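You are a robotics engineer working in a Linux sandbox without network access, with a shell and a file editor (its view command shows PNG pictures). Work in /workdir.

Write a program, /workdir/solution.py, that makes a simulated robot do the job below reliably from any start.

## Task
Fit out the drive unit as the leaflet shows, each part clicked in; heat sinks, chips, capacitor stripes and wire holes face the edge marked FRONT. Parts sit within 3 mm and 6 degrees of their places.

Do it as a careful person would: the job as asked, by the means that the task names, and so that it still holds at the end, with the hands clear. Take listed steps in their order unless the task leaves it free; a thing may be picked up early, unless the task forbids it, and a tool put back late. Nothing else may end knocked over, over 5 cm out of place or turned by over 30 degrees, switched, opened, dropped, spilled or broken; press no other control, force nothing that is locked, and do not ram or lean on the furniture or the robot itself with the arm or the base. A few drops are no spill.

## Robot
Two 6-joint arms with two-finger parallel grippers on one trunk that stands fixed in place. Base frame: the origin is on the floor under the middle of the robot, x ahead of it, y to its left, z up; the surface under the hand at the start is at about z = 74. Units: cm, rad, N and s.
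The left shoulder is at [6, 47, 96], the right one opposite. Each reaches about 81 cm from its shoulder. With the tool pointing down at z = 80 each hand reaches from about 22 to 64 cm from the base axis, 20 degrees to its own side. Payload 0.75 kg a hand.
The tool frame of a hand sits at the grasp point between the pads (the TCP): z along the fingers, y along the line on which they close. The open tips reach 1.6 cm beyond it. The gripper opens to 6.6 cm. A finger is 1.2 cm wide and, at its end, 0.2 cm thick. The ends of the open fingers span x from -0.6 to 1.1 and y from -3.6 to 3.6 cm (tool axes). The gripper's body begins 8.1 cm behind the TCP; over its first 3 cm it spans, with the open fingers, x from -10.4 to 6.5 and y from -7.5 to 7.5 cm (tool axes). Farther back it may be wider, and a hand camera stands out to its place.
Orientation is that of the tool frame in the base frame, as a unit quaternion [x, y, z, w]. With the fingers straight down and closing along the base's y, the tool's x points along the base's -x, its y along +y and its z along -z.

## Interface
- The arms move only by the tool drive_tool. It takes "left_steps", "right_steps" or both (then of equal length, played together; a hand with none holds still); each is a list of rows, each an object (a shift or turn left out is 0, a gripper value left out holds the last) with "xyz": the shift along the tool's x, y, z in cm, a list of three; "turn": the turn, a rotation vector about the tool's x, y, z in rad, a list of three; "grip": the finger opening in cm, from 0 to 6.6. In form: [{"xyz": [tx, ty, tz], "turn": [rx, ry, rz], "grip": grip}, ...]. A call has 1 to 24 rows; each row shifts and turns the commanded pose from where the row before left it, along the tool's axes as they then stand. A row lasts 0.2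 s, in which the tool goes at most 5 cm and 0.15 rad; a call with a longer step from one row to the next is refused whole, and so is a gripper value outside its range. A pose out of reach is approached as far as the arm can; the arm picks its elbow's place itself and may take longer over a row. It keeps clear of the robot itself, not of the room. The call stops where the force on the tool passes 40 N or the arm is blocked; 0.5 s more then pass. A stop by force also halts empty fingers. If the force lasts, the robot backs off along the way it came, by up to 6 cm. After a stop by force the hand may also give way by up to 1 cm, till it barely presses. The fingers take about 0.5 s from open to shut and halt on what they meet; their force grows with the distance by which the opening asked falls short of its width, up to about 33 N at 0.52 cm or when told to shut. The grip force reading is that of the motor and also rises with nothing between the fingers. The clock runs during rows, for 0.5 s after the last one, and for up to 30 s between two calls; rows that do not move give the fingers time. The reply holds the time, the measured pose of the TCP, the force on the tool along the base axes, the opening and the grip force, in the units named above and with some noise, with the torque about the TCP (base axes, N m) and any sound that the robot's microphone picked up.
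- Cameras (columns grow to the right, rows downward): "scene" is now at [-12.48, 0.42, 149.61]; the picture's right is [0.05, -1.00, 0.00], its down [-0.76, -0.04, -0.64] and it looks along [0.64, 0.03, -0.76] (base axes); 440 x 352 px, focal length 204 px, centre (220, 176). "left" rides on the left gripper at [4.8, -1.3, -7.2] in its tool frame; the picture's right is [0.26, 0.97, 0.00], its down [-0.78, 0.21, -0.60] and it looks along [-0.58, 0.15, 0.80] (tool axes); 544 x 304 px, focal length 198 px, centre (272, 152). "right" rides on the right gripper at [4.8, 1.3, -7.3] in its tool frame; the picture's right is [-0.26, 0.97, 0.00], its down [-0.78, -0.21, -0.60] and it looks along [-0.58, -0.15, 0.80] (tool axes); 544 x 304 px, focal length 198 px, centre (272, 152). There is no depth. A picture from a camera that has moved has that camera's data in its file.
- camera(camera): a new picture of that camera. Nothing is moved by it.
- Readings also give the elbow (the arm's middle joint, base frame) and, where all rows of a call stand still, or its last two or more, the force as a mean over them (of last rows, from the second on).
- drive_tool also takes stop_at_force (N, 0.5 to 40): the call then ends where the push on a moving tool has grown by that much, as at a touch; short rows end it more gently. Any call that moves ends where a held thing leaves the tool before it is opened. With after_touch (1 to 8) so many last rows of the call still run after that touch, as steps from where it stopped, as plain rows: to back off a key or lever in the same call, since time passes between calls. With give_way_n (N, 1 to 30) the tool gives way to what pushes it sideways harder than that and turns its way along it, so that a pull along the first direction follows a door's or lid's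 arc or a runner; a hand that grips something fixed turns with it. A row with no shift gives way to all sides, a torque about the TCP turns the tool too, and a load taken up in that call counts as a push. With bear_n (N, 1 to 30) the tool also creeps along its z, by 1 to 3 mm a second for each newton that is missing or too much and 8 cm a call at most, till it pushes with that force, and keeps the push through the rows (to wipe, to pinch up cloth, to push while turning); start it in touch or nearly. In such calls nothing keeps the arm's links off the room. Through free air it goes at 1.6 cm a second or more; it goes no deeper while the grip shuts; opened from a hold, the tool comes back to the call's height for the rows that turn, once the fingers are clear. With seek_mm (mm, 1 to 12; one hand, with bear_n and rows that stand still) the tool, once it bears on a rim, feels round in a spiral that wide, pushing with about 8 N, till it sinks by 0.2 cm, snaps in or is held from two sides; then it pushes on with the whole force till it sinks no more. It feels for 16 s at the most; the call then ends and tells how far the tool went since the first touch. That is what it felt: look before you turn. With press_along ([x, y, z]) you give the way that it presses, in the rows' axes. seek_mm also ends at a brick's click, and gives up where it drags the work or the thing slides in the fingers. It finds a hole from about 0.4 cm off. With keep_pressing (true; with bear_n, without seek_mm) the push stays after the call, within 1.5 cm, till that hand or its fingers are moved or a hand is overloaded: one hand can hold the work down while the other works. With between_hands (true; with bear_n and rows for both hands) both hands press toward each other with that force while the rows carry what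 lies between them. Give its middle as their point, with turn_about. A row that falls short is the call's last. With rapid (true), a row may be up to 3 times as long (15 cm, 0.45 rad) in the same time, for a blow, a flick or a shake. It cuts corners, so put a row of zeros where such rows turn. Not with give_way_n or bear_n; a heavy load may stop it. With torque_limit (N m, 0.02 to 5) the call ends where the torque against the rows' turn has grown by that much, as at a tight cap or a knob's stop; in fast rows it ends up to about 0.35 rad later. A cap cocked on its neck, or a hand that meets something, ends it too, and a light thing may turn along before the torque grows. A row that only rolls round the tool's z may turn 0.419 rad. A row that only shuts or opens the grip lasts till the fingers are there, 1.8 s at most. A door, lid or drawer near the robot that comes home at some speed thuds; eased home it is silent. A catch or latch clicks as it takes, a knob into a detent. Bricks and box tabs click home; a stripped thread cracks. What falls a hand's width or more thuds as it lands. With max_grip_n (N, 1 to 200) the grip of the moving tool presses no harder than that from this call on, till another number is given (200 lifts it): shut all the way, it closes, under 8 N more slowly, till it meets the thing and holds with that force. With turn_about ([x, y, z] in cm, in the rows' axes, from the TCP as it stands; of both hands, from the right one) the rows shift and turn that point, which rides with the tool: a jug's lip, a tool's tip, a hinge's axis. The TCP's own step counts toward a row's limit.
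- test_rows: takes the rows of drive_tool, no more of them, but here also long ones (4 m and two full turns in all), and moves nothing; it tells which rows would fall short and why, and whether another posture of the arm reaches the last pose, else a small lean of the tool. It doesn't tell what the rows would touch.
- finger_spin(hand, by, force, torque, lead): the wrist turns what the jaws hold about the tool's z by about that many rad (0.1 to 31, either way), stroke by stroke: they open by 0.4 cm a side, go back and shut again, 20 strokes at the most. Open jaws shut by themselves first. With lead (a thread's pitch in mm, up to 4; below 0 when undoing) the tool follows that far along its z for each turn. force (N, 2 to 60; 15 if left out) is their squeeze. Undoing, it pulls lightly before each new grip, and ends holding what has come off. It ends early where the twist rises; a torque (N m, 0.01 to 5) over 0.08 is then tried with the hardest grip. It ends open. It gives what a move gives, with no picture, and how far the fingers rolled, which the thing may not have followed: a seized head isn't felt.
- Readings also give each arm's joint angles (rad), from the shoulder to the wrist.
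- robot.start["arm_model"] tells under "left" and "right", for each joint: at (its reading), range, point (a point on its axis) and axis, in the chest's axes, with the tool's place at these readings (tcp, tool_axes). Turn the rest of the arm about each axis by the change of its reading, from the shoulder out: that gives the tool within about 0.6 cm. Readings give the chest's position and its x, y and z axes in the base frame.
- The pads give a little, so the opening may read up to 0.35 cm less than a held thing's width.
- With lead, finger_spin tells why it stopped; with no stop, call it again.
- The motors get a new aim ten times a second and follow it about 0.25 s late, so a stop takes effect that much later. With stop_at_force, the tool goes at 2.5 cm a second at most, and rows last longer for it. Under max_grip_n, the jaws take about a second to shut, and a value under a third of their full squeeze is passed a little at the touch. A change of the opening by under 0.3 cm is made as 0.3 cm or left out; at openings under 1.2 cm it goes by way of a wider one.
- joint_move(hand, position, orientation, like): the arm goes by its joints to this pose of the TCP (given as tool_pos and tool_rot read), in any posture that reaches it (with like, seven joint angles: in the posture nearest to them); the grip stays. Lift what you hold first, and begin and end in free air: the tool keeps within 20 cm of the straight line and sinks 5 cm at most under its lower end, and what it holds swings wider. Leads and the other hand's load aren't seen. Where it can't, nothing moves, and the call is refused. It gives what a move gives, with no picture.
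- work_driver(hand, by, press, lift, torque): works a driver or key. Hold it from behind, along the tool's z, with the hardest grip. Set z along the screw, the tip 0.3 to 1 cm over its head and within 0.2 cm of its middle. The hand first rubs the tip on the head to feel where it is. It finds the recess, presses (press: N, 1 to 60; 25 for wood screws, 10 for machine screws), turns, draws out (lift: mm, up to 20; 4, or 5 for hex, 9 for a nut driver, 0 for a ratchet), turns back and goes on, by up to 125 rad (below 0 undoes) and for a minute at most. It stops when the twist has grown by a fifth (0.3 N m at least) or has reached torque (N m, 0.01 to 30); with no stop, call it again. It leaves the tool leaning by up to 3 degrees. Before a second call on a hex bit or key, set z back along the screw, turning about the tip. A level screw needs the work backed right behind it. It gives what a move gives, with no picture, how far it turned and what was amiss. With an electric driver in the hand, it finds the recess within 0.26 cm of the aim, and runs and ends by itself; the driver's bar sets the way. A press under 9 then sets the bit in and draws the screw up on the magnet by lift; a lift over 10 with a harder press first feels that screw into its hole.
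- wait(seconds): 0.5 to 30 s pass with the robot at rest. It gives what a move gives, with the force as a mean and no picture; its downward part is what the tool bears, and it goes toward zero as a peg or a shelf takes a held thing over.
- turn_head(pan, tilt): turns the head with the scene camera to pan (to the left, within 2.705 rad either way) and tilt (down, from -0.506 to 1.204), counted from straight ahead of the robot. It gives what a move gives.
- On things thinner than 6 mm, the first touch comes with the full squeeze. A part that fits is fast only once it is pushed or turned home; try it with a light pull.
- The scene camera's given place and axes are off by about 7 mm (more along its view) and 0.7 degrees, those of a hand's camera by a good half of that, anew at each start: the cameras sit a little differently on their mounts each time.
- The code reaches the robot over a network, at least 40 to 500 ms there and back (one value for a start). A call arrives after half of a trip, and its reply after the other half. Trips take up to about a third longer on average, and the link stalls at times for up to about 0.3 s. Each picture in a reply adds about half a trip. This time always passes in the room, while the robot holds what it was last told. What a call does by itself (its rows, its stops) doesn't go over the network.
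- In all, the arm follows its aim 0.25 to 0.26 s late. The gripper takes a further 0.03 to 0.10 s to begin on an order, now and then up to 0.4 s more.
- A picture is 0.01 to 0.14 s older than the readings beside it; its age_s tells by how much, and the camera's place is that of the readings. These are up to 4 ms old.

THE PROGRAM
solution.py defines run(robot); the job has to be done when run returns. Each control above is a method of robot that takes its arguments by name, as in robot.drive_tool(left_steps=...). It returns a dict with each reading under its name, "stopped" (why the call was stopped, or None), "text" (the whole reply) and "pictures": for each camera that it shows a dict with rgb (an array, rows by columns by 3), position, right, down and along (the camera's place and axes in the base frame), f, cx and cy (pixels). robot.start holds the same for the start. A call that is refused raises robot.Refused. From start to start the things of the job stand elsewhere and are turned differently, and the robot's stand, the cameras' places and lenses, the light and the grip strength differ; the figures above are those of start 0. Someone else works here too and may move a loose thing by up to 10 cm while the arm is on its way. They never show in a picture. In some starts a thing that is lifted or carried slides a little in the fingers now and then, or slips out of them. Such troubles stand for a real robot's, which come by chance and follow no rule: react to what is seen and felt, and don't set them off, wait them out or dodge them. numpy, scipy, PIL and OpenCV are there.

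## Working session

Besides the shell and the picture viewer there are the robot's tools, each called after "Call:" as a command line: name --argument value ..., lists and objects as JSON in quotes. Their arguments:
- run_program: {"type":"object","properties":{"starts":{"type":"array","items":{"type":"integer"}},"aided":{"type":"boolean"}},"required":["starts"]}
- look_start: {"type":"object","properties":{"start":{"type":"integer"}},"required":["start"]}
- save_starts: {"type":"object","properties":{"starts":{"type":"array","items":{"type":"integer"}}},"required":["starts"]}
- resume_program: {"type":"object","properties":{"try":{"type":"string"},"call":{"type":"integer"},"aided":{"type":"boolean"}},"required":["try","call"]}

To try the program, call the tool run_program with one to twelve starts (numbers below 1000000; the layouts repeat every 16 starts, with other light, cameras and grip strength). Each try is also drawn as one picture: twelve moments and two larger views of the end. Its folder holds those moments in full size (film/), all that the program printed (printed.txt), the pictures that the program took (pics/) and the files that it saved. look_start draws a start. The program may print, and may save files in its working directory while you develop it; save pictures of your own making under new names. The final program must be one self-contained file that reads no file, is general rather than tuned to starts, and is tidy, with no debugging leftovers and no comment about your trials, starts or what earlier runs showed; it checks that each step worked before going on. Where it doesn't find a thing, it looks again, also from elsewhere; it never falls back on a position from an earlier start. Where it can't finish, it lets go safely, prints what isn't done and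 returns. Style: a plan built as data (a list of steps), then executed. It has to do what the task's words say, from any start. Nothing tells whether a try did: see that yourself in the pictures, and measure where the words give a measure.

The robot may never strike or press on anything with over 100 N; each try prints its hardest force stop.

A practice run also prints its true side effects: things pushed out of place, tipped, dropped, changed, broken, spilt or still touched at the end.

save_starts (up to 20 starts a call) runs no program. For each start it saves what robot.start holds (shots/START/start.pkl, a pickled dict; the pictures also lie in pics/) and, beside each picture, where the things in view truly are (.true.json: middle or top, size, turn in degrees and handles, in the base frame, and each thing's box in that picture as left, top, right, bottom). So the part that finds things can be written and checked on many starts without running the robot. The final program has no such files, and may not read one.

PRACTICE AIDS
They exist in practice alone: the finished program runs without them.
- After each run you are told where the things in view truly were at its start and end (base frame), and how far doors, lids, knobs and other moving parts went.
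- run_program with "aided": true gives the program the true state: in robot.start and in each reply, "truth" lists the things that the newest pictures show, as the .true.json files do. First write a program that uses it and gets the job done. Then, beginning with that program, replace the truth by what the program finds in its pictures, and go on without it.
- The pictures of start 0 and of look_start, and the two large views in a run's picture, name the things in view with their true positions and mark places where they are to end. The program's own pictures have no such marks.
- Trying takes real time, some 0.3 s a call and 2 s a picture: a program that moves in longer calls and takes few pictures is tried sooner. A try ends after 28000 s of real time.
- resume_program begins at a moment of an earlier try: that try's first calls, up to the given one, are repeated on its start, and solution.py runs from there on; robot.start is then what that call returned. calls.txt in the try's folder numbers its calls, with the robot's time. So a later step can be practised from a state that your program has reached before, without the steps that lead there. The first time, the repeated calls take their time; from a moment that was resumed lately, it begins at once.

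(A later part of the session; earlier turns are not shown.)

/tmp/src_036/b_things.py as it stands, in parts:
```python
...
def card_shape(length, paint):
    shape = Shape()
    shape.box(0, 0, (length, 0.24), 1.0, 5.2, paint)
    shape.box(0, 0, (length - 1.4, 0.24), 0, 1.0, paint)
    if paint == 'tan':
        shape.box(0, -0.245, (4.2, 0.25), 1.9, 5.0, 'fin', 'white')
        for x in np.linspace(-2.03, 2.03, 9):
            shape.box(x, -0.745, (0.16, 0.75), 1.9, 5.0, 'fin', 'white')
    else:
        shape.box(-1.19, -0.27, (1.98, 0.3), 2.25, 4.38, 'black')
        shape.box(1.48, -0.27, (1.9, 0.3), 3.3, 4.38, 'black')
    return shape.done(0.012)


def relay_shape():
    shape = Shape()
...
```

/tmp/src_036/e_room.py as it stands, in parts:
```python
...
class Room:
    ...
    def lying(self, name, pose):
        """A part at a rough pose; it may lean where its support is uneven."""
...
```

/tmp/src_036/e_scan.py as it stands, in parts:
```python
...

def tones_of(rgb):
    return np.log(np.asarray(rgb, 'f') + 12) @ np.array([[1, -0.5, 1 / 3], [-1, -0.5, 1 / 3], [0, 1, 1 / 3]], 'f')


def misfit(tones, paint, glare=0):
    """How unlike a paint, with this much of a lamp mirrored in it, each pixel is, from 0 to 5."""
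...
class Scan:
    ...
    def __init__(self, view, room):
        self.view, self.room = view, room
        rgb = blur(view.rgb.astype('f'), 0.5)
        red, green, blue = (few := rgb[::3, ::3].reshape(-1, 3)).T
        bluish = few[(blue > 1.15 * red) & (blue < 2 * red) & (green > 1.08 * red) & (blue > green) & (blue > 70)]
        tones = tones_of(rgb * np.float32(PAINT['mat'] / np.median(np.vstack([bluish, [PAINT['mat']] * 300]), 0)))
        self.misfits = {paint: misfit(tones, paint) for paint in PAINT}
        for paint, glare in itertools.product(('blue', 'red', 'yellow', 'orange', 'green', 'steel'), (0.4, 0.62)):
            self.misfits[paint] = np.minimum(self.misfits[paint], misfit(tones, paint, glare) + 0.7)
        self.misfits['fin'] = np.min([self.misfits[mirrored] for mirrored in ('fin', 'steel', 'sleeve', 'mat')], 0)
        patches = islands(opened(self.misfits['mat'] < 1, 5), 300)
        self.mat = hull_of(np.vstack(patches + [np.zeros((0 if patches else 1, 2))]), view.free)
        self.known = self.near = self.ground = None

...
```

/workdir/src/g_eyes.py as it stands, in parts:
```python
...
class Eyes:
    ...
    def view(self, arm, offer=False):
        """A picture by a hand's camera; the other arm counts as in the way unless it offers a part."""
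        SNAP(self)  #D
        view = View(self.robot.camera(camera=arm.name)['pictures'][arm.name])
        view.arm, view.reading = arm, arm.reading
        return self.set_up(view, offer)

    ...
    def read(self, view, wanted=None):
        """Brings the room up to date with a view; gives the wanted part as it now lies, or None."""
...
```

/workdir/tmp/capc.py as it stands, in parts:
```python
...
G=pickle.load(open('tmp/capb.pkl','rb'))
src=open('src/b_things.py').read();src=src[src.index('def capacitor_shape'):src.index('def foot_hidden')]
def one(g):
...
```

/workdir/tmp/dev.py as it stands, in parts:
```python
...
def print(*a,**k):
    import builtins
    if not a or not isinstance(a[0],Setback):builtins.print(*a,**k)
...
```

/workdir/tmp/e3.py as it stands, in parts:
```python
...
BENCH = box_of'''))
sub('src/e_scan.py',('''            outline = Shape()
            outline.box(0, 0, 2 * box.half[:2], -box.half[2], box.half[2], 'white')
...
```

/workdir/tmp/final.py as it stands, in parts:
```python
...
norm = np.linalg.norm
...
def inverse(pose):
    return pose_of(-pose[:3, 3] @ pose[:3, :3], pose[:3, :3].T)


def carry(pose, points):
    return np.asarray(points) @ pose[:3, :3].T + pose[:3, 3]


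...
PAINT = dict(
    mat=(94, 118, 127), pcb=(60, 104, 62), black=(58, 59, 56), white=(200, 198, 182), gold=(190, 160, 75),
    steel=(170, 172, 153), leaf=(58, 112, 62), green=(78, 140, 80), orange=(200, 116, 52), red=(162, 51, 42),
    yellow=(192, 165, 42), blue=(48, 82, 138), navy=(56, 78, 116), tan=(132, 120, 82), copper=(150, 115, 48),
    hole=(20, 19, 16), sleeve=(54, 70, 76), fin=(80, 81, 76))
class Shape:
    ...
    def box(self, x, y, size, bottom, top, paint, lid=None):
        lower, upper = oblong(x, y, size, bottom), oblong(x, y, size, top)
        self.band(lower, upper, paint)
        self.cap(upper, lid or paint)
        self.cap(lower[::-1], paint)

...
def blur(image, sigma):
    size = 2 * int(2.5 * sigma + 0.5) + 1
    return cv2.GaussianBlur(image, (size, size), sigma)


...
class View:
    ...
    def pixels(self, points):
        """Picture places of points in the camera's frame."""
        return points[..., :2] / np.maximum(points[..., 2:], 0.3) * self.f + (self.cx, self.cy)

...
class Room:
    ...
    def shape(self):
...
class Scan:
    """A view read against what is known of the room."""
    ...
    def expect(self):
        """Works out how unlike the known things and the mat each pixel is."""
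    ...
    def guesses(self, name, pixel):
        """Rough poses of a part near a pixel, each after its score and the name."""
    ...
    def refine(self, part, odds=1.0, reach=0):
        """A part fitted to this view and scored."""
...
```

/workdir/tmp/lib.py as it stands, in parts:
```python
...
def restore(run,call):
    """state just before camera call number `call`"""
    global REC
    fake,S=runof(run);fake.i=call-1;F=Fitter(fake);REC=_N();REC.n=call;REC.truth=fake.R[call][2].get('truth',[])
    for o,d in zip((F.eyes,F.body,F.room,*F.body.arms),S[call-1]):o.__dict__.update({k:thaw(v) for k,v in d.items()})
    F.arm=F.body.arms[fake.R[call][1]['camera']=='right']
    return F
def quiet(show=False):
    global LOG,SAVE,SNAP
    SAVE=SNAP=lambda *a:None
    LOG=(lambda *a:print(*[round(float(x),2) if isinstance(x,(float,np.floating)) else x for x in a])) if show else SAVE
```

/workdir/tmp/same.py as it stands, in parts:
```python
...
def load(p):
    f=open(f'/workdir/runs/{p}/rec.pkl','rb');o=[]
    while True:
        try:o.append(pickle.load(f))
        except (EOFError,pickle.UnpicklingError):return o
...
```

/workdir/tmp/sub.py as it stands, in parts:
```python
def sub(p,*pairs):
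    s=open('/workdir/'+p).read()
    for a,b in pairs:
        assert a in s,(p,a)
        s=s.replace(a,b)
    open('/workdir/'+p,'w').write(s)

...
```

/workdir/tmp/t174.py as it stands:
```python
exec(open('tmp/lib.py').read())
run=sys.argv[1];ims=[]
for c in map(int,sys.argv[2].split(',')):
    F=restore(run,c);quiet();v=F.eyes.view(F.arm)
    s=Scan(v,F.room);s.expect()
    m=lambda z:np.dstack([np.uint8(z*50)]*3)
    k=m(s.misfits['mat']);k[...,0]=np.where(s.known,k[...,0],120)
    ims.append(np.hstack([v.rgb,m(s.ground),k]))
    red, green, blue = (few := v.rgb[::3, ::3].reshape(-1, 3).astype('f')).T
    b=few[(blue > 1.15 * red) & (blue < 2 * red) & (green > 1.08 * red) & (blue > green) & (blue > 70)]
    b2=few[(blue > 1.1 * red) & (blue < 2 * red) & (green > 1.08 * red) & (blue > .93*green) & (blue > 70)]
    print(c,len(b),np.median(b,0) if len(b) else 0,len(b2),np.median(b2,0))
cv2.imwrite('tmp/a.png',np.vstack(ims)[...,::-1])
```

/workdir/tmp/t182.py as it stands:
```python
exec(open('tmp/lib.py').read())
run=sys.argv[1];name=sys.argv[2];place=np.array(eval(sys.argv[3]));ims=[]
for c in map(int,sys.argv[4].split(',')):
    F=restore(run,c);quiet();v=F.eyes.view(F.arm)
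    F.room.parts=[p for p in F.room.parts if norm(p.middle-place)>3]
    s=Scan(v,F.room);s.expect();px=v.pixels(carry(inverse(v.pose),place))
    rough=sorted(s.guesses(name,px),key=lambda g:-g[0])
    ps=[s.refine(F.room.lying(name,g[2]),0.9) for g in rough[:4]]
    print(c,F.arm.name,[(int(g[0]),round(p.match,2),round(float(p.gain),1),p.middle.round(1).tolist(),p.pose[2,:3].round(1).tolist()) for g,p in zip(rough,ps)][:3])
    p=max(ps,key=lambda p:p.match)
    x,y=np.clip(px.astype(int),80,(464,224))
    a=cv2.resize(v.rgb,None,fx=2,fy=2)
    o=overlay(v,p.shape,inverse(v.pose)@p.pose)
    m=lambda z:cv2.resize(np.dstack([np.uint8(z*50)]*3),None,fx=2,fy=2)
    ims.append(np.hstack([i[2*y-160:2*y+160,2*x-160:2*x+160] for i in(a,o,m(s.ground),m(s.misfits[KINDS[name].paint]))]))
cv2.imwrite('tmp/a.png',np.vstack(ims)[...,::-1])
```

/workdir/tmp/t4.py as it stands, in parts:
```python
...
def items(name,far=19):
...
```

View /workdir/tmp/a.png

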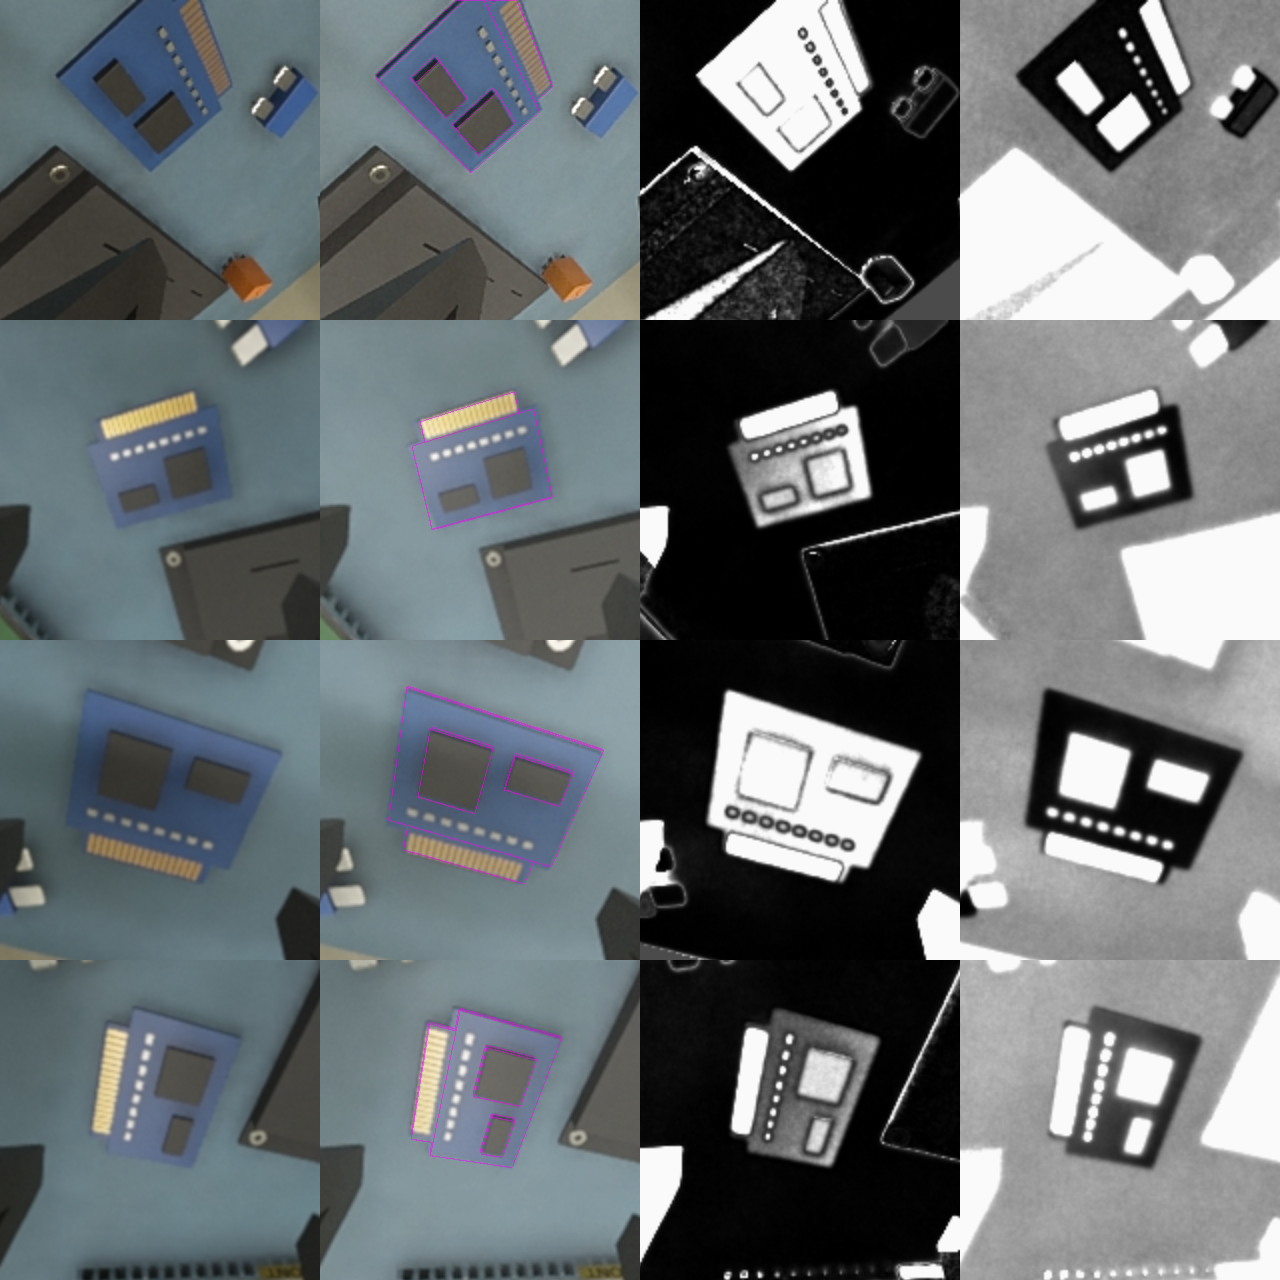

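```bash
cd /workdir && python3 tmp/t174.py 037_start174 371,374,941,945
```

```text
371 28 [104.  121.5 122.5] 5148 [107. 124. 122.]
374 125 [ 92. 110. 111.] 6309 [ 92. 109. 108.]
941 159 [ 94. 108. 113.] 7587 [100. 117. 115.]
945 136 [ 92. 109. 110.] 6171 [ 96. 113. 111.]
```

View /workdir/tmp/a.png

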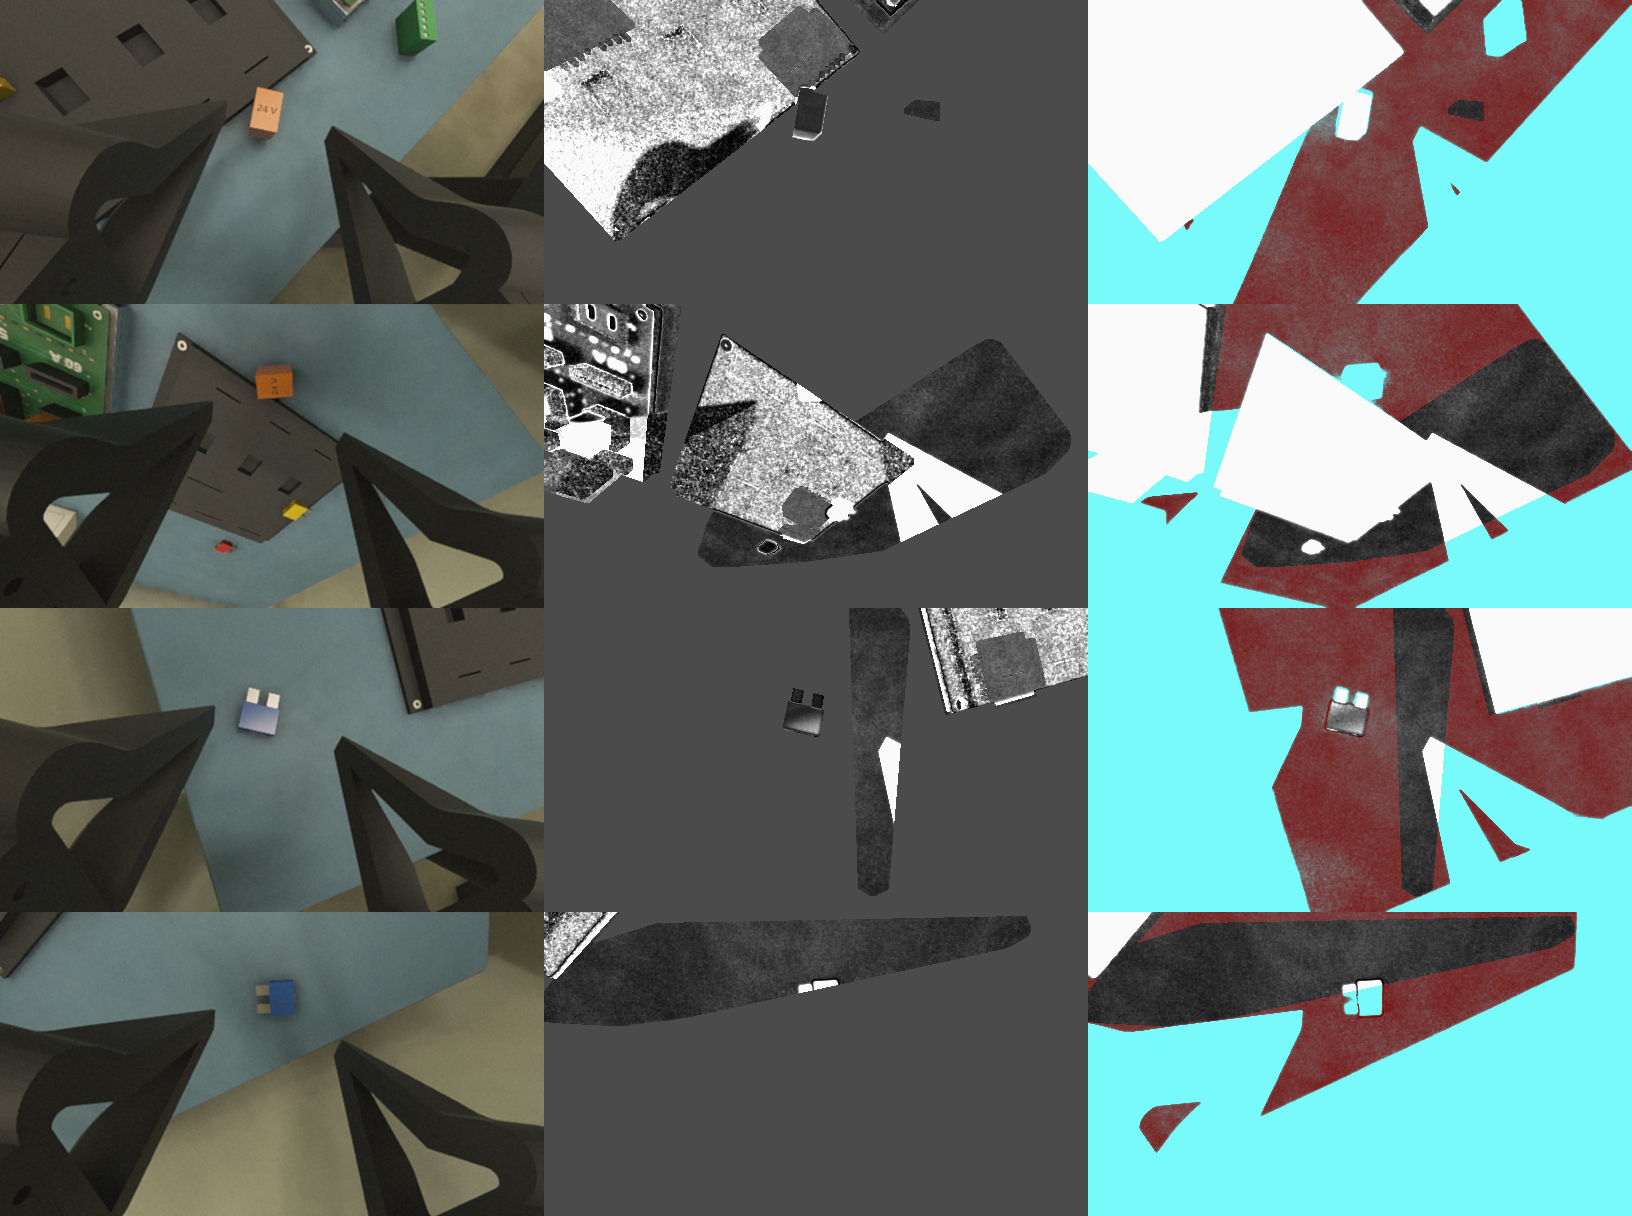

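```bash
cd /workdir && cat > tmp/wb.py <<'E'
import glob,numpy as np,cv2,pickle
import matplotlib;matplotlib.use('Agg')
E
python3 -c "import matplotlib" 2>&1; cat > tmp/wb.py <<'E'
import glob,numpy as np,cv2,pickle
seen={};rows=[]
for d in sorted(glob.glob('runs/0[123]*_start*')):
    s=d.split('start')[1]
    if int(d[5:8])>=18 and len(glob.glob(d+'/pics/*_left.png'))>20: seen[s]=d
for s,d in seen.items():
    for cam in('left','right','scene'):
        P=sorted(glob.glob(f'{d}/pics/*_{cam}.png'))
        for p in P[1::max(1,len(P)//8)]:
            rows.append((s,cam,p,cv2.imread(p)[::3,::3,::-1].reshape(-1,3).copy()))
pickle.dump(rows,open('/tmp/wb.pkl','wb'));print(len(seen),len(rows))
E
python3 tmp/wb.py; cat > tmp/wb2.py <<'E'
import numpy as np,pickle,collections
rows=pickle.load(open('/tmp/wb.pkl','rb'));out=collections.defaultdict(list)
for s,cam,p,few in rows:
    few=few.astype('f');l=few.sum(1);dark=few[l<=np.percentile(l,25)];dk=np.median(dark/(dark[:,1:2]+.01),0);dk2=dark.mean(0)/dark.mean(0)[1]
    r,g,b=(few/dk2).T;sel=(b>1.2*r)&(b<2*r)&(g>1.1*r)&(b>g)&(b>70)
    r,g,b=few.T;old=(b>1.15*r)&(b<2*r)&(g>1.08*r)&(b>g)&(b>70)
    if sel.sum()<300:continue
    m=np.median(few[sel],0);mo=np.median(np.vstack([few[old],[(94,118,127)]*300]),0)
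    out[s,cam].append([m[0]/m[1],m[2]/m[1],m[1],dk2[0],dk2[2],m[0]/m[1]/dk2[0],m[2]/m[1]/dk2[2],sel.mean(),old.mean(),np.abs(np.log(m/mo)).max()])
A=np.array([x for v in out.values() for x in v]);np.set_printoptions(precision=3,suppress=True,linewidth=150)
print('r/g b/g g darkr darkb relr relb sel old diff',len(A));print(np.percentile(A,[0,1,5,50,95,99,100],axis=0))
for k,v in out.items():
    v=np.array(v)
    if v[:,-1].max()>0.05:print(k,np.median(v,0),v[:,-1].max().round(2))
E
python3 tmp/wb2.py
```

```text
Traceback (most recent call last):
  File "<string>", line 1, in <module>
    import matplotlib
ModuleNotFoundError: No module named 'matplotlib'
130 2747
r/g b/g g darkr darkb relr relb sel old diff 2732
[[  0.723   0.975  81.      0.81    0.748   0.791   1.07    0.019   0.001   0.   ]
 [  0.741   1.     92.      0.858   0.802   0.805   1.116   0.048   0.022   0.   ]
 [  0.765   1.019 100.      0.889   0.838   0.811   1.137   0.088   0.082   0.   ]
 [  0.809   1.074 123.      0.963   0.906   0.839   1.18    0.242   0.239   0.011]
 [  0.85    1.133 153.      1.025   0.973   0.88    1.261   0.516   0.513   0.045]
 [  0.867   1.157 166.      1.053   0.998   0.895   1.305   0.595   0.596   0.13 ]
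 [  0.891   1.185 191.      1.081   1.038   0.909   1.386   0.706   0.706   0.293]]
('21', 'left') [  0.768   1.084 140.      0.904   0.917   0.841   1.184   0.215   0.221   0.013] 0.06
('24', 'right') [  0.85    1.021 100.      1.033   0.85    0.823   1.212   0.323   0.308   0.022] 0.05
('25', 'left') [  0.835   1.012 118.      1.01    0.849   0.823   1.193   0.27    0.222   0.016] 0.07
('26', 'right') [  0.877   1.032 117.      1.047   0.867   0.84    1.189   0.328   0.264   0.017] 0.14
('39', 'left') [  0.835   1.057 124.      1.011   0.891   0.828   1.181   0.279   0.271   0.01 ] 0.06
('39', 'right') [  0.811   1.077 127.      0.957   0.913   0.848   1.18    0.204   0.266   0.01 ] 0.12
('35', 'right') [  0.777   1.056 131.5     0.891   0.895   0.873   1.177   0.35    0.423   0.015] 0.05
('40', 'left') [  0.849   1.01  103.      1.      0.848   0.843   1.196   0.248   0.179   0.038] 0.1
('41', 'left') [ 0.8    1.037 86.     0.931  0.856  0.863  1.208  0.238  0.227  0.021] 0.06
('44', 'right') [  0.801   1.018 164.      0.95    0.872   0.843   1.16    0.201   0.17    0.006] 0.07
('46', 'left') [  0.798   1.071 137.      0.927   0.909   0.859   1.182   0.255   0.263   0.009] 0.09
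('47', 'scene') [  0.818   1.073 110.      1.005   0.911   0.813   1.177   0.088   0.085   0.042] 0.05
('48', 'right') [  0.836   1.073 104.      0.988   0.907   0.844   1.181   0.258   0.255   0.012] 0.05
('49', 'right') [  0.786   1.088 133.      0.919   0.909   0.848   1.201   0.274   0.272   0.008] 0.08
('51', 'right') [  0.787   1.081 127.      0.919   0.912   0.857   1.191   0.303   0.304   0.014] 0.21
('54', 'scene') [  0.835   1.009 115.      1.01    0.851   0.827   1.186   0.135   0.106   0.05 ] 0.05
('62', 'left') [  0.838   0.983 124.      0.99    0.785   0.854   1.243   0.189   0.004   0.111] 0.19
('63', 'left') [  0.819   1.097 124.      1.002   0.952   0.818   1.151   0.351   0.349   0.009] 0.06
('63', 'scene') [  0.817   1.043 115.      0.999   0.883   0.818   1.181   0.086   0.082   0.057] 0.06
('64', 'right') [  0.837   1.046 153.      0.971   0.892   0.856   1.177   0.268   0.262   0.008] 0.27
('66', 'left') [  0.826   1.015 126.      0.974   0.886   0.855   1.148   0.244   0.188   0.02 ] 0.06
('66', 'right') [  0.825   1.007 119.      0.966   0.849   0.847   1.185   0.233   0.14    0.02 ] 0.09
('66', 'scene') [  0.85    1.008 118.      1.031   0.861   0.824   1.171   0.118   0.066   0.065] 0.07
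('71', 'right') [  0.817   1.085 148.      0.962   0.904   0.842   1.203   0.26    0.256   0.016] 0.29
('71', 'scene') [  0.803   1.091 132.      0.993   0.938   0.809   1.164   0.077   0.076   0.054] 0.05
('72', 'left') [  0.829   1.009 120.      0.999   0.874   0.834   1.168   0.223   0.172   0.033] 0.1
('78', 'left') [  0.786   1.126 126.      0.952   0.963   0.833   1.166   0.279   0.276   0.01 ] 0.15
('79', 'left') [  0.809   1.142 110.      0.974   0.936   0.836   1.221   0.226   0.225   0.011] 0.07
('81', 'left') [  0.818   1.095 147.      0.984   0.921   0.843   1.188   0.16    0.16    0.024] 0.07
('81', 'right') [  0.775   1.168 138.      0.892   0.965   0.87    1.194   0.236   0.263   0.013] 0.1
('89', 'left') [  0.763   1.113 119.      0.88    0.948   0.868   1.173   0.249   0.252   0.014] 0.09
('113', 'right') [  0.807   1.086 136.      0.939   0.926   0.855   1.179   0.284   0.282   0.009] 0.09
('116', 'left') [  0.795   1.081 141.      0.925   0.896   0.867   1.202   0.252   0.262   0.01 ] 0.09
('116', 'right') [  0.819   1.077 130.      0.969   0.895   0.844   1.208   0.257   0.262   0.009] 0.06
('117', 'left') [  0.833   1.064 139.5     0.999   0.9     0.834   1.179   0.253   0.249   0.009] 0.06
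('117', 'right') [  0.838   1.042 140.      0.987   0.874   0.848   1.192   0.364   0.36    0.008] 0.06
('119', 'left') [  0.779   1.108 139.      0.915   0.946   0.858   1.17    0.148   0.205   0.02 ] 0.2
('119', 'right') [  0.803   1.093 135.      0.933   0.912   0.863   1.202   0.162   0.177   0.016] 0.07
('120', 'right') [  0.793   1.081 116.      0.922   0.903   0.86    1.205   0.364   0.365   0.009] 0.12
('135', 'left') [  0.832   1.025 126.      0.989   0.862   0.843   1.188   0.226   0.209   0.016] 0.05
('137', 'right') [  0.828   1.053 134.      0.977   0.882   0.847   1.192   0.241   0.242   0.008] 0.05
('140', 'left') [  0.815   1.078 130.      0.978   0.896   0.838   1.198   0.229   0.229   0.01 ] 0.1
('141', 'left') [  0.819   1.055 144.      0.967   0.87    0.849   1.22    0.205   0.232   0.014] 0.09
('145', 'left') [  0.784   1.063 122.      0.925   0.896   0.845   1.192   0.213   0.211   0.011] 0.1
('145', 'right') [  0.796   1.049 122.      0.93    0.89    0.852   1.176   0.335   0.355   0.01 ] 0.07
('146', 'left') [  0.823   1.065 141.      0.945   0.886   0.876   1.193   0.269   0.288   0.009] 0.15
('149', 'left') [  0.817   1.085 115.      0.97    0.917   0.841   1.185   0.221   0.218   0.01 ] 0.05
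('151', 'left') [  0.817   1.03  122.      0.979   0.88    0.834   1.174   0.248   0.247   0.01 ] 0.06
('154', 'left') [  0.823   1.045 146.      0.985   0.87    0.838   1.197   0.26    0.253   0.008] 0.06
('157', 'left') [  0.76    1.135 121.      0.916   0.943   0.832   1.21    0.194   0.22    0.011] 0.05
('158', 'left') [  0.846   1.008 122.      1.025   0.822   0.833   1.226   0.257   0.143   0.032] 0.18
('159', 'left') [  0.8     1.076 102.      0.951   0.896   0.842   1.195   0.228   0.229   0.012] 0.1
('159', 'right') [  0.826   1.077 135.      0.958   0.917   0.862   1.18    0.285   0.284   0.009] 0.05
('160', 'scene') [  0.831   1.056 124.      1.012   0.904   0.821   1.169   0.078   0.074   0.06 ] 0.07
('163', 'left') [  0.825   1.036 128.5     0.983   0.866   0.843   1.195   0.251   0.241   0.012] 0.1
('167', 'right') [  0.774   1.131 137.      0.903   0.981   0.857   1.153   0.368   0.37    0.01 ] 0.1
('170', 'left') [  0.818   1.061 105.      0.983   0.895   0.83    1.193   0.261   0.258   0.01 ] 0.1
('172', 'scene') [  0.879   1.    132.      1.08    0.863   0.813   1.159   0.1     0.055   0.062] 0.06
('173', 'left') [  0.856   1.037 109.      1.042   0.88    0.825   1.185   0.27    0.248   0.02 ] 0.07
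('174', 'left') [  0.849   0.983 119.      1.01    0.84    0.839   1.17    0.276   0.007   0.139] 0.25
('174', 'right') [  0.825   1.    127.      0.961   0.87    0.857   1.155   0.332   0.135   0.031] 0.16
('174', 'scene') [  0.852   0.991 108.      1.038   0.839   0.82    1.18    0.125   0.021   0.147] 0.16
('178', 'left') [  0.792   1.103 109.5     0.946   0.927   0.84    1.189   0.279   0.279   0.011] 0.06
('179', 'scene') [  0.842   1.    114.      1.039   0.854   0.81    1.171   0.111   0.064   0.084] 0.08
('183', 'right') [  0.789   1.128 104.      0.948   0.952   0.829   1.183   0.263   0.261   0.012] 0.1
```

```bash
cd /workdir && PYTHONPATH=tmp python3 - <<'E'
from sub import *
sub('src/e_scan.py',("""        rgb = blur(view.rgb.astype('f'), 0.5)
        red, green, blue = (few := rgb[::3, ::3].reshape(-1, 3)).T
        bluish = few[(blue > 1.15 * red) & (blue < 2 * red) & (green > 1.08 * red) & (blue > green) & (blue > 70)]
        tones = tones_of(rgb * np.float32(PAINT['mat'] / np.median(np.vstack([bluish, [PAINT['mat']] * 300]), 0)))
""","""        tones = tones_of(balanced(blur(view.rgb.astype('f'), 0.5)))
"""),("""def tones_of(rgb):
""",'''def balanced(rgb):
    """A picture with its colours set right by the mat, which is bluer than the robot and other dark things."""
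    few = rgb[::3, ::3].reshape(-1, 3)
    dark = few[few.sum(1) <= np.percentile(few.sum(1), 25)].mean(0) + 1
    red, green, blue = (few * dark[1] / dark).T
    bluish = few[(blue > 1.22 * red) & (blue < 2 * red) & (green > 1.05 * red) & (blue > 1.05 * green) & (blue > 77)]
    return rgb * np.float32(PAINT['mat'] / np.median(np.vstack([bluish, [PAINT['mat']] * 300]), 0))


def tones_of(rgb):
'''))
E
cat > tmp/wb3.py <<'E'
exec(open('tmp/lib.py').read())
rows=pickle.load(open('/tmp/wb.pkl','rb'));A=[]
for s,cam,p,_ in rows:
    rgb=blur(cv2.imread(p)[...,::-1].astype('f'),.5)
    red, green, blue = (few := rgb[::3, ::3].reshape(-1, 3)).T
    bluish = few[(blue > 1.15 * red) & (blue < 2 * red) & (green > 1.08 * red) & (blue > green) & (blue > 70)]
    old=rgb * np.float32(PAINT['mat'] / np.median(np.vstack([bluish, [PAINT['mat']] * 300]), 0));new=balanced(rgb)
    o,n=[(misfit(tones_of(x[::2,::2]),'mat')<1).mean() for x in(old,new)];d=np.abs(np.log(new.mean((0,1))/old.mean((0,1)))).max()
    A.append((o,n,d))
    if n<o-0.02 or n>o+0.04 or d>.15:print(p,round(o,3),round(n,3),round(float(d),2))
print(np.percentile(A,[0,1,5,50,95,99,100],axis=0).round(3))
E
python3 tmp/wb3.py
```

```text
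runs/021_start62/pics/005_left.png 0.148 0.284 0.12
runs/021_start62/pics/040_left.png 0.155 0.289 0.11
runs/021_start62/pics/097_left.png 0.125 0.192 0.07
runs/021_start62/pics/157_left.png 0.126 0.291 0.1
runs/021_start62/pics/269_left.png 0.134 0.275 0.08
runs/021_start62/pics/609_left.png 0.088 0.181 0.18
runs/021_start62/pics/729_left.png 0.06 0.182 0.09
runs/029_start114/pics/369_left.png 0.024 0.022 0.31
runs/032_start158/pics/575_left.png 0.056 0.067 0.18
runs/037_start174/pics/005_left.png 0.07 0.283 0.13
runs/037_start174/pics/1022_left.png 0.147 0.364 0.09
runs/037_start174/pics/1135_left.png 0.119 0.554 0.11
runs/037_start174/pics/171_left.png 0.106 0.217 0.08
runs/037_start174/pics/379_left.png 0.113 0.258 0.18
runs/037_start174/pics/476_left.png 0.102 0.478 0.15
runs/037_start174/pics/593_left.png 0.066 0.275 0.09
runs/037_start174/pics/716_left.png 0.133 0.274 0.22
runs/037_start174/pics/855_left.png 0.034 0.095 0.25
[[0.   0.   0.  ]
 [0.05 0.05 0.  ]
 [0.09 0.09 0.  ]
 [0.24 0.25 0.  ]
 [0.52 0.52 0.01]
 [0.6  0.6  0.1 ]
 [0.71 0.71 0.31]]
```

```bash
cd /workdir; sed -n 9,110p src/b_shapes.py; grep -n "^def boxes_of" -A16 src/e_room.py; grep -n "    def shape" -A16 src/e_room.py; grep -n "^def part_balls" -A10 src/*.py; cat > tmp/t184.py <<'E'
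exec(open('tmp/lib.py').read())
ims=[]
for c in (233,241,246,236):
    F=restore('037_start182',c);quiet();v=F.eyes.view(F.arm);place=np.array((34,14.2,74.3));name='control card'
    F.room.parts=[p for p in F.room.parts if norm(p.middle-place)>3]
    s=Scan(v,F.room);s.expect();px=v.pixels(carry(inverse(v.pose),place))
    g=max(s.guesses(name,px),key=lambda g:g[0]);p=s.refine(F.room.lying(name,g[2]),0.9)
    x,z=np.meshgrid(np.arange(-3.5,3.5,.01),np.arange(5.5,-.5,-.01))
    uv=v.pixels(carry(inverse(v.pose)@p.pose,np.dstack([x,0*x-.12,z]))).astype('f')-.5
    im=cv2.remap(v.rgb,uv,None,cv2.INTER_CUBIC)
    im[50::100,::4]=(255,0,0);im[::4,50::100]=(255,0,0);ims.append(im)
cv2.imwrite('tmp/a.png',np.vstack([np.hstack(ims[:2]),np.hstack(ims[2:])])[...,::-1])
E
python3 tmp/t184.py
```

```text
class Shape:
    """A surface made of painted quadrilaterals; those of one patch share a shade."""

    def __init__(self):
        self.quads, self.patch, self.paints, self.dims = [], [], [], []

    def add(self, quads, paint, dim=1.0):
        self.quads += list(quads)
        self.patch += [len(self.paints)] * len(quads)
        self.paints.append(paint)
        self.dims.append(dim)

    def band(self, lower, upper, paint, share=1, dim=1.0):
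        """The skin between two loops that run anticlockwise."""
        quads = np.stack([lower, np.roll(lower, -1, 0), np.roll(upper, -1, 0), upper], 1)
        for i in range(0, len(quads), share):
            self.add(quads[i:i + share], paint, dim)

    def cap(self, loop, paint, dim=1.0):
        last = len(loop) - 1
        self.add([loop[[i, i + 1, last - i - 1, last - i]] for i in range(len(loop) // 2 - 1)], paint, dim)

    def box(self, x, y, size, bottom, top, paint, lid=None):
        lower, upper = oblong(x, y, size, bottom), oblong(x, y, size, top)
        self.band(lower, upper, paint)
        self.cap(upper, lid or paint)
        self.cap(lower[::-1], paint)

    def well(self, outer, inner, top, paint, share=1):
        """A wall on the loop outer, round a floor whose edge is the loop inner."""
        rims = [loop * (1, 1, 0) + top * Z for loop in (outer, inner)]
        self.band(outer, rims[0], paint, share)
        self.band(rims[0], rims[1], paint, len(outer))
        self.band(rims[1], inner, paint, share, 0.85)
        self.cap(inner, paint, 0.85)

    def join(self, other, pose):
        self.quads += list(carry(pose, other.quads))
        self.patch += list(other.patch + len(self.paints))
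        self.paints += other.paints
        self.dims += other.dims

    def done(self, bevel=0.0):
        """Bevelled edges make a thing look smaller by that share."""
        q = np.array(self.quads, float)
        q -= bevel * (q - (q.min((0, 1)) + q.max((0, 1))) / 2)
        self.quads, self.patch = q, np.array(self.patch)
        normals = np.zeros((len(self.paints), 3))
        np.add.at(normals, self.patch, np.cross(q[:, 2] - q[:, 0], q[:, 3] - q[:, 1]))
        self.normals = normals / (norm(normals, axis=1, keepdims=True) + 1e-9)
        self.colours = np.array([PAINT[p] for p in self.paints]) * np.array(self.dims)[:, None]
        self.low, self.high = q.min((0, 1)), q.max((0, 1))
        self.middle = (self.low + self.high) / 2
        self.corners = np.array(list(itertools.product(*zip(self.low, self.high))))
        return self


def oblong(x, y, size, z):
    return np.array([[-.5, -.5, 0], [.5, -.5, 0], [.5, .5, 0], [-.5, .5, 0]]) * (*size, 0) + (x, y, z)


def circle(x, y, radius, z, n=20):
    a = np.arange(n) * 2 * np.pi / n
    radius = radius * np.sqrt(2 * np.pi / n / np.sin(2 * np.pi / n))
    return np.c_[x + radius * np.cos(a), y + radius * np.sin(a), np.full(n, z)]


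11:def boxes_of(kind, pose):
12-    low, high = kind.shape.low, kind.shape.high
13-    if kind.sort == 'card':
14-        return [box_of(pose, (low[0], -high[1], 0), high), box_of(pose, low + (0.6, 0, 1.9), high - (0.6, 0, 0.2))]
15-    return [box_of(pose, low, high)]
16-
17-
18-def quads_of(box):
19-    shape = Shape()
20-    shape.box(0, 0, 2 * box.half[:2], -box.half[2], box.half[2], 'white')
21-    return carry(box.pose, shape.quads)
22-
23-
24-BENCH = box_of(np.eye(4), (-50, -150, 0), (150, 150, TABLE))
25-STAND = box_of(np.eye(4), (-40, -70, 60), (16.8, 70, 84))
26-# The stand with the margin that the robot keeps from it, its posts, and the limits of the bench to both sides.
27-FIXTURES = [box_of(np.eye(4), (-40, -70, 0), (18.1, 70, 84.5))]
202:    def shape(self):
203-        shape = Shape()
204-        shape.cap(oblong(50, 0, (200, 300), TABLE), 'mat')
205-        shape.band(*carry(self.board, [oblong(0, 0, (28.5, 20), 0), oblong(0, 0, (27.7, 19.2), 1)]), 'fin')
206-        shape.join(board_shape(self.filled), self.board)
207-        if self.tray is not None:
208-            shape.join(TRAY, self.tray)
209-        for part in self.parts:
210-            shape.join(part.shape, part.pose)
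211-        return shape.done()
212-
213-
src/e_room.py:88:def part_balls(shape):
src/e_room.py-89-    grid = np.array(list(itertools.product(*np.linspace(shape.low, shape.high, 3).T)))
src/e_room.py-90-    return np.c_[grid, np.zeros(len(grid))]
src/e_room.py-91-
src/e_room.py-92-
src/e_room.py-93-def link_balls(arm, joints):
src/e_room.py-94-    elbow, wrist, _ = arm.links(joints)
src/e_room.py-95-    middles = [arm.shoulder + (elbow - arm.shoulder) * t for t in (0.6, 0.8)]
src/e_room.py-96-    middles = np.stack(middles + [elbow + (wrist - elbow) * t for t in np.linspace(0, 1, 7)], -2)
src/e_room.py-97-    return np.concatenate([middles, np.full(middles.shape[:-1] + (1,), 5.5)], -1)
src/e_room.py-98-
```

View /workdir/tmp/a.png

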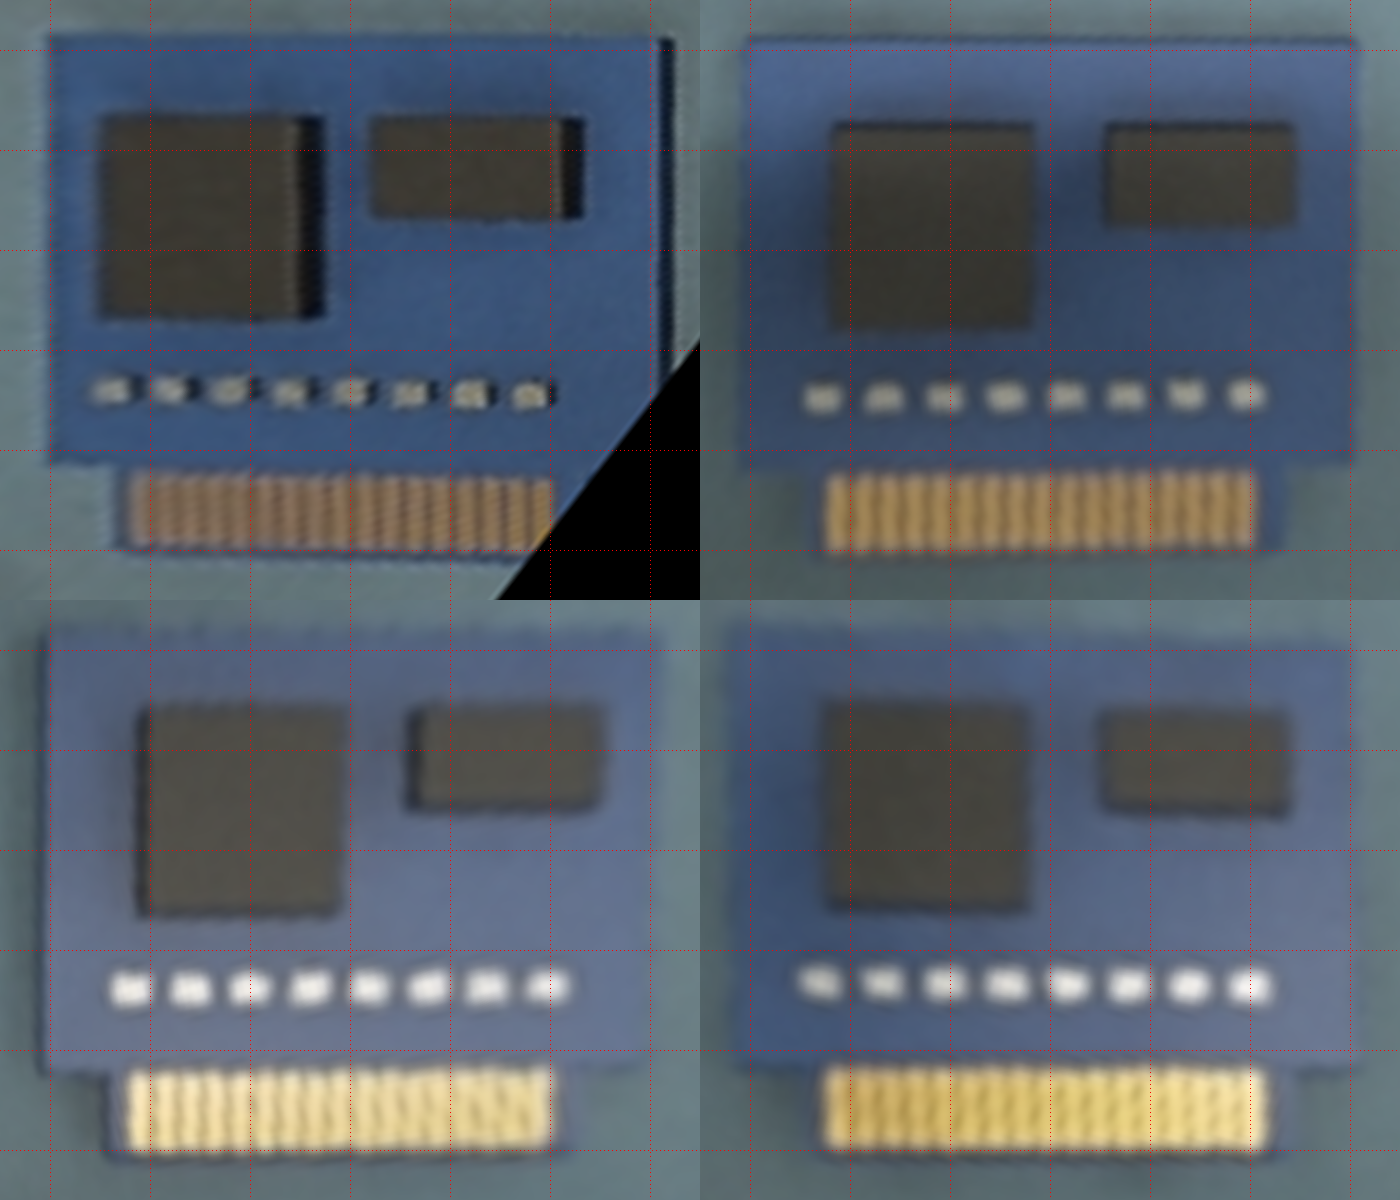

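```bash
cd /workdir && PYTHONPATH=tmp python3 - <<'E'
from sub import *
sub('src/b_things.py',("""        shape.box(1.48, -0.27, (1.9, 0.3), 3.3, 4.38, 'black')
""","""        shape.box(1.48, -0.27, (1.9, 0.3), 3.3, 4.38, 'black')
        shape.box(-0.07, 0, (4.36, 0.26), 0.03, 0.8, 'gold')
        for x in np.linspace(-2.3, 1.96, 8):
            shape.box(x, -0.18, (0.36, 0.12), 1.45, 1.69, 'steel')
"""))
E
cat tmp/cg.py; grep -n "^def fit_held" -B1 -A42 src/i_work.py; python3 tmp/t182.py 037_start182 'control card' '(34,14.2,74.3)' 233,236,238,241,244,246,248,252,254,257
```

```text
exec(open('tmp/lib.py').read())
quiet()
from multiprocessing import Pool
np.set_printoptions(precision=2,suppress=True,linewidth=170)
def one(run):
    o=[];step=''
    for l in open(f'runs/{run}/log.txt'):
        if 'STEP' in l:step=l
        if 'power' in step and ' hold ' in l:o.append(int(l.split()[0]))
    out=[]
    for c in o:
        if o.count(c)>1:continue
        F=restore(run,c);arm=F.arm;view=F.eyes.view(arm)
        firm=fit_held(arm,view,1,1);t=time.process_time()
        loose=fit_held(arm,view,4,.5,itertools.product(np.linspace(-1,1,5),np.linspace(-1,1,5),[0]))
        out.append((run,c,has_slid(arm.part.shape,firm,loose,1.1),round(firm.match,2),round(loose.match,2),round(firm.evidence()),round(loose.evidence()),dstep(firm.pose,loose.pose),time.process_time()-t))
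    return out
with Pool(8) as p:R=sum(p.map(one,[d.split('/')[-1] for d in sorted(glob.glob('runs/03[25]_start*'))]),[])
print(len(R),np.mean([r[-1] for r in R]))
for r in R:
    if r[2] or r[3]<.66:print(*r[:-1])
31-
32:def fit_held(arm, view, leeway, twist, slides=((0, 0, 0),)):
33-    """The best fit of the part in a hand, starting from each of these slides (x, z, swivel) between the pads."""
34-    part, pads = arm.part, inverse(arm.mount) @ pose_of(PADS)
35-    lie = pose_of(-PADS) @ centred(part.kind, arm.hold, arm.pinch)
36-    back, camera = adjoint(inverse(lie)), inverse(pads @ lie)[:3, 3]
37-    swivel, roll = (0.07, 0.03) if part.kind.sort in ROUND else (0.03, 0)
38-    if part.kind.sort == 'capacitor':
39-        swivel, roll = swivel / (1 + 15 * foot_hidden(part.shape, camera)), roll / (1 + 3 * stripe_hidden(camera))
40-    doubt = back @ np.diag((0.1 * leeway, 0.04, 0.1 * leeway, 0.01, swivel * twist, 0.01)) ** 2 @ back.T
41-    doubt[5, 5] += (roll * twist) ** 2
42-    fit = partial(Fit, view, part.shape, prior=np.linalg.inv(doubt), expected=pads @ lie)
43-    starts = [pads @ pose_of((x, 0, z), rot_y(angle)) @ lie for x, z, angle in slides]
44-    rough = sorted((fit(start, (2, 2)) for start in starts), key=Fit.evidence)
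45-    best = max((fit(each.pose, (2, 2, 1, 1)) for each in rough[-1 - len(rough) // 25:]), key=Fit.evidence)
46-    if part.kind.sort == 'capacitor':
47-        best.pose = best.pose @ pose_of(rot=rot_z(stripe_turn(view, best.pose)))
48-    return best
49-
50-
51-def has_slid(shape, firm, loose, odds):
52-    """Whether a loose fit puts a part elsewhere than a firm one does, and is that much better."""
53-    moved = np.abs(carry(firm.pose, shape.corners) - carry(loose.pose, shape.corners)).max()
54-    LOG('  hold', 'firm', firm.match, round(firm.evidence()), 'loose', loose.match, round(loose.evidence()), dstep(firm.pose, loose.pose))  #D
55-    return moved > 0.22 and loose.evidence() + 500 > odds * (max(firm.evidence(), 0) + 500)
56-
57-
58-def fit_offered(giver, view, pose, leeway):
59-    """The fit of a part that the other hand holds out near a pose; its distance is better known than seen."""
60-    shape, expected = giver.part.shape, inverse(view.pose) @ pose
61-    sight, about = shape.middle - inverse(expected)[:3, 3], adjoint(pose_of(-shape.middle))
62-    prior = belief(np.eye(3), leeway, 0.02 * leeway)
63-    prior[:3, :3] += np.outer(sight, sight) / (0.07 * norm(sight)) ** 2
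64-    holding = hand_shape(giver.gap, 3, giver.part, giver.hold)
65-    hand = slide(view, holding, expected @ inverse(giver.hold), 2, 50 * leeway)[1]
66-    starts = (expected, hand @ giver.hold, slide(view, shape, expected, 2, 50 * leeway)[1])
67-    fits = (Fit(view, shape, start, (2, 2, 2, 1, 1, 1), about.T @ prior @ about, expected) for start in starts)
68-    return max(fits, key=Fit.evidence)
69-
70-
71-def lowest_tip(arm, pose):
72-    return placed(pose, hand_balls(arm.side, arm.gap, TIPS))[:, 2].min()
73-
74-
233 right [(15493, 0.84, 3.6, [33.8, 14.4, 74.2], [-0.0, -1.0, -0.0]), (14104, 0.76, 3.2, [33.8, 14.3, 74.0], [0.0, 1.0, -0.0]), (12817, 0.46, 2.8, [33.4, 13.2, 74.0], [0.0, 1.0, 0.2])]
236 left [(6466, 0.89, 2.0, [33.9, 14.2, 74.5], [0.0, -1.0, -0.1]), (4523, 0.83, 1.4, [33.9, 14.2, 74.2], [-0.1, 1.0, -0.0]), (3780, 0.88, 2.0, [33.9, 14.2, 74.5], [0.0, -1.0, -0.1])]
238 left [(8927, 0.9, 3.2, [34.0, 14.1, 74.3], [-0.0, -1.0, -0.0]), (8161, 0.76, 2.9, [34.0, 14.1, 74.1], [0.0, 1.0, -0.0]), (7200, 0.76, 2.9, [34.0, 14.1, 74.1], [0.0, 1.0, -0.0])]
241 left [(21739, 0.81, 3.5, [34.0, 14.1, 74.3], [0.0, -1.0, -0.0]), (17678, 0.73, 2.6, [34.1, 14.2, 74.3], [0.0, 1.0, 0.0]), (15900, 0.81, 3.5, [34.0, 14.1, 74.3], [0.0, -1.0, -0.0])]
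244 left [(14138, 0.82, 3.1, [34.0, 14.1, 74.3], [0.0, -1.0, -0.0]), (11333, 0.72, 2.3, [34.1, 14.1, 74.3], [-0.0, 1.0, 0.0]), (10707, 0.82, 3.1, [34.0, 14.1, 74.3], [0.0, -1.0, -0.0])]
246 left [(2121, 0.91, 0.7, [33.9, 14.4, 74.5], [-0.0, -1.0, -0.1]), (-113, 0.21, -0.1, [34.5, 15.4, 76.1], [0.0, 0.1, 1.0]), (-279, 0.9, 0.6, [33.9, 14.4, 74.6], [-0.0, -1.0, -0.1])]
248 left [(2614, 0.92, 1.2, [34.0, 14.3, 74.4], [0.0, -1.0, -0.0]), (1621, 0.79, 0.8, [34.0, 14.3, 73.9], [-0.0, 1.0, 0.0]), (1224, 0.92, 1.2, [34.0, 14.3, 74.4], [0.0, -1.0, -0.0])]
252 left [(9428, 0.88, 2.8, [33.8, 14.3, 74.5], [-0.0, -1.0, -0.0]), (7672, 0.82, 2.3, [33.7, 14.4, 74.4], [-0.0, 1.0, -0.1]), (7059, 0.88, 2.8, [33.8, 14.3, 74.5], [-0.0, -1.0, -0.0])]
254 left [(8758, 0.82, 1.8, [34.0, 14.2, 74.2], [0.0, -1.0, -0.0]), (5075, 0.82, 1.8, [34.0, 14.2, 74.2], [0.0, -1.0, -0.0]), (4984, 0.82, 1.8, [34.0, 14.2, 74.2], [0.0, -1.0, -0.0])]
257 left [(10820, 0.81, 2.6, [34.1, 14.3, 74.4], [0.0, -1.0, 0.0]), (8211, 0.63, 1.8, [34.2, 14.4, 74.4], [-0.0, 1.0, 0.0]), (7850, 0.81, 2.6, [34.1, 14.3, 74.4], [0.0, -1.0, 0.0])]
```

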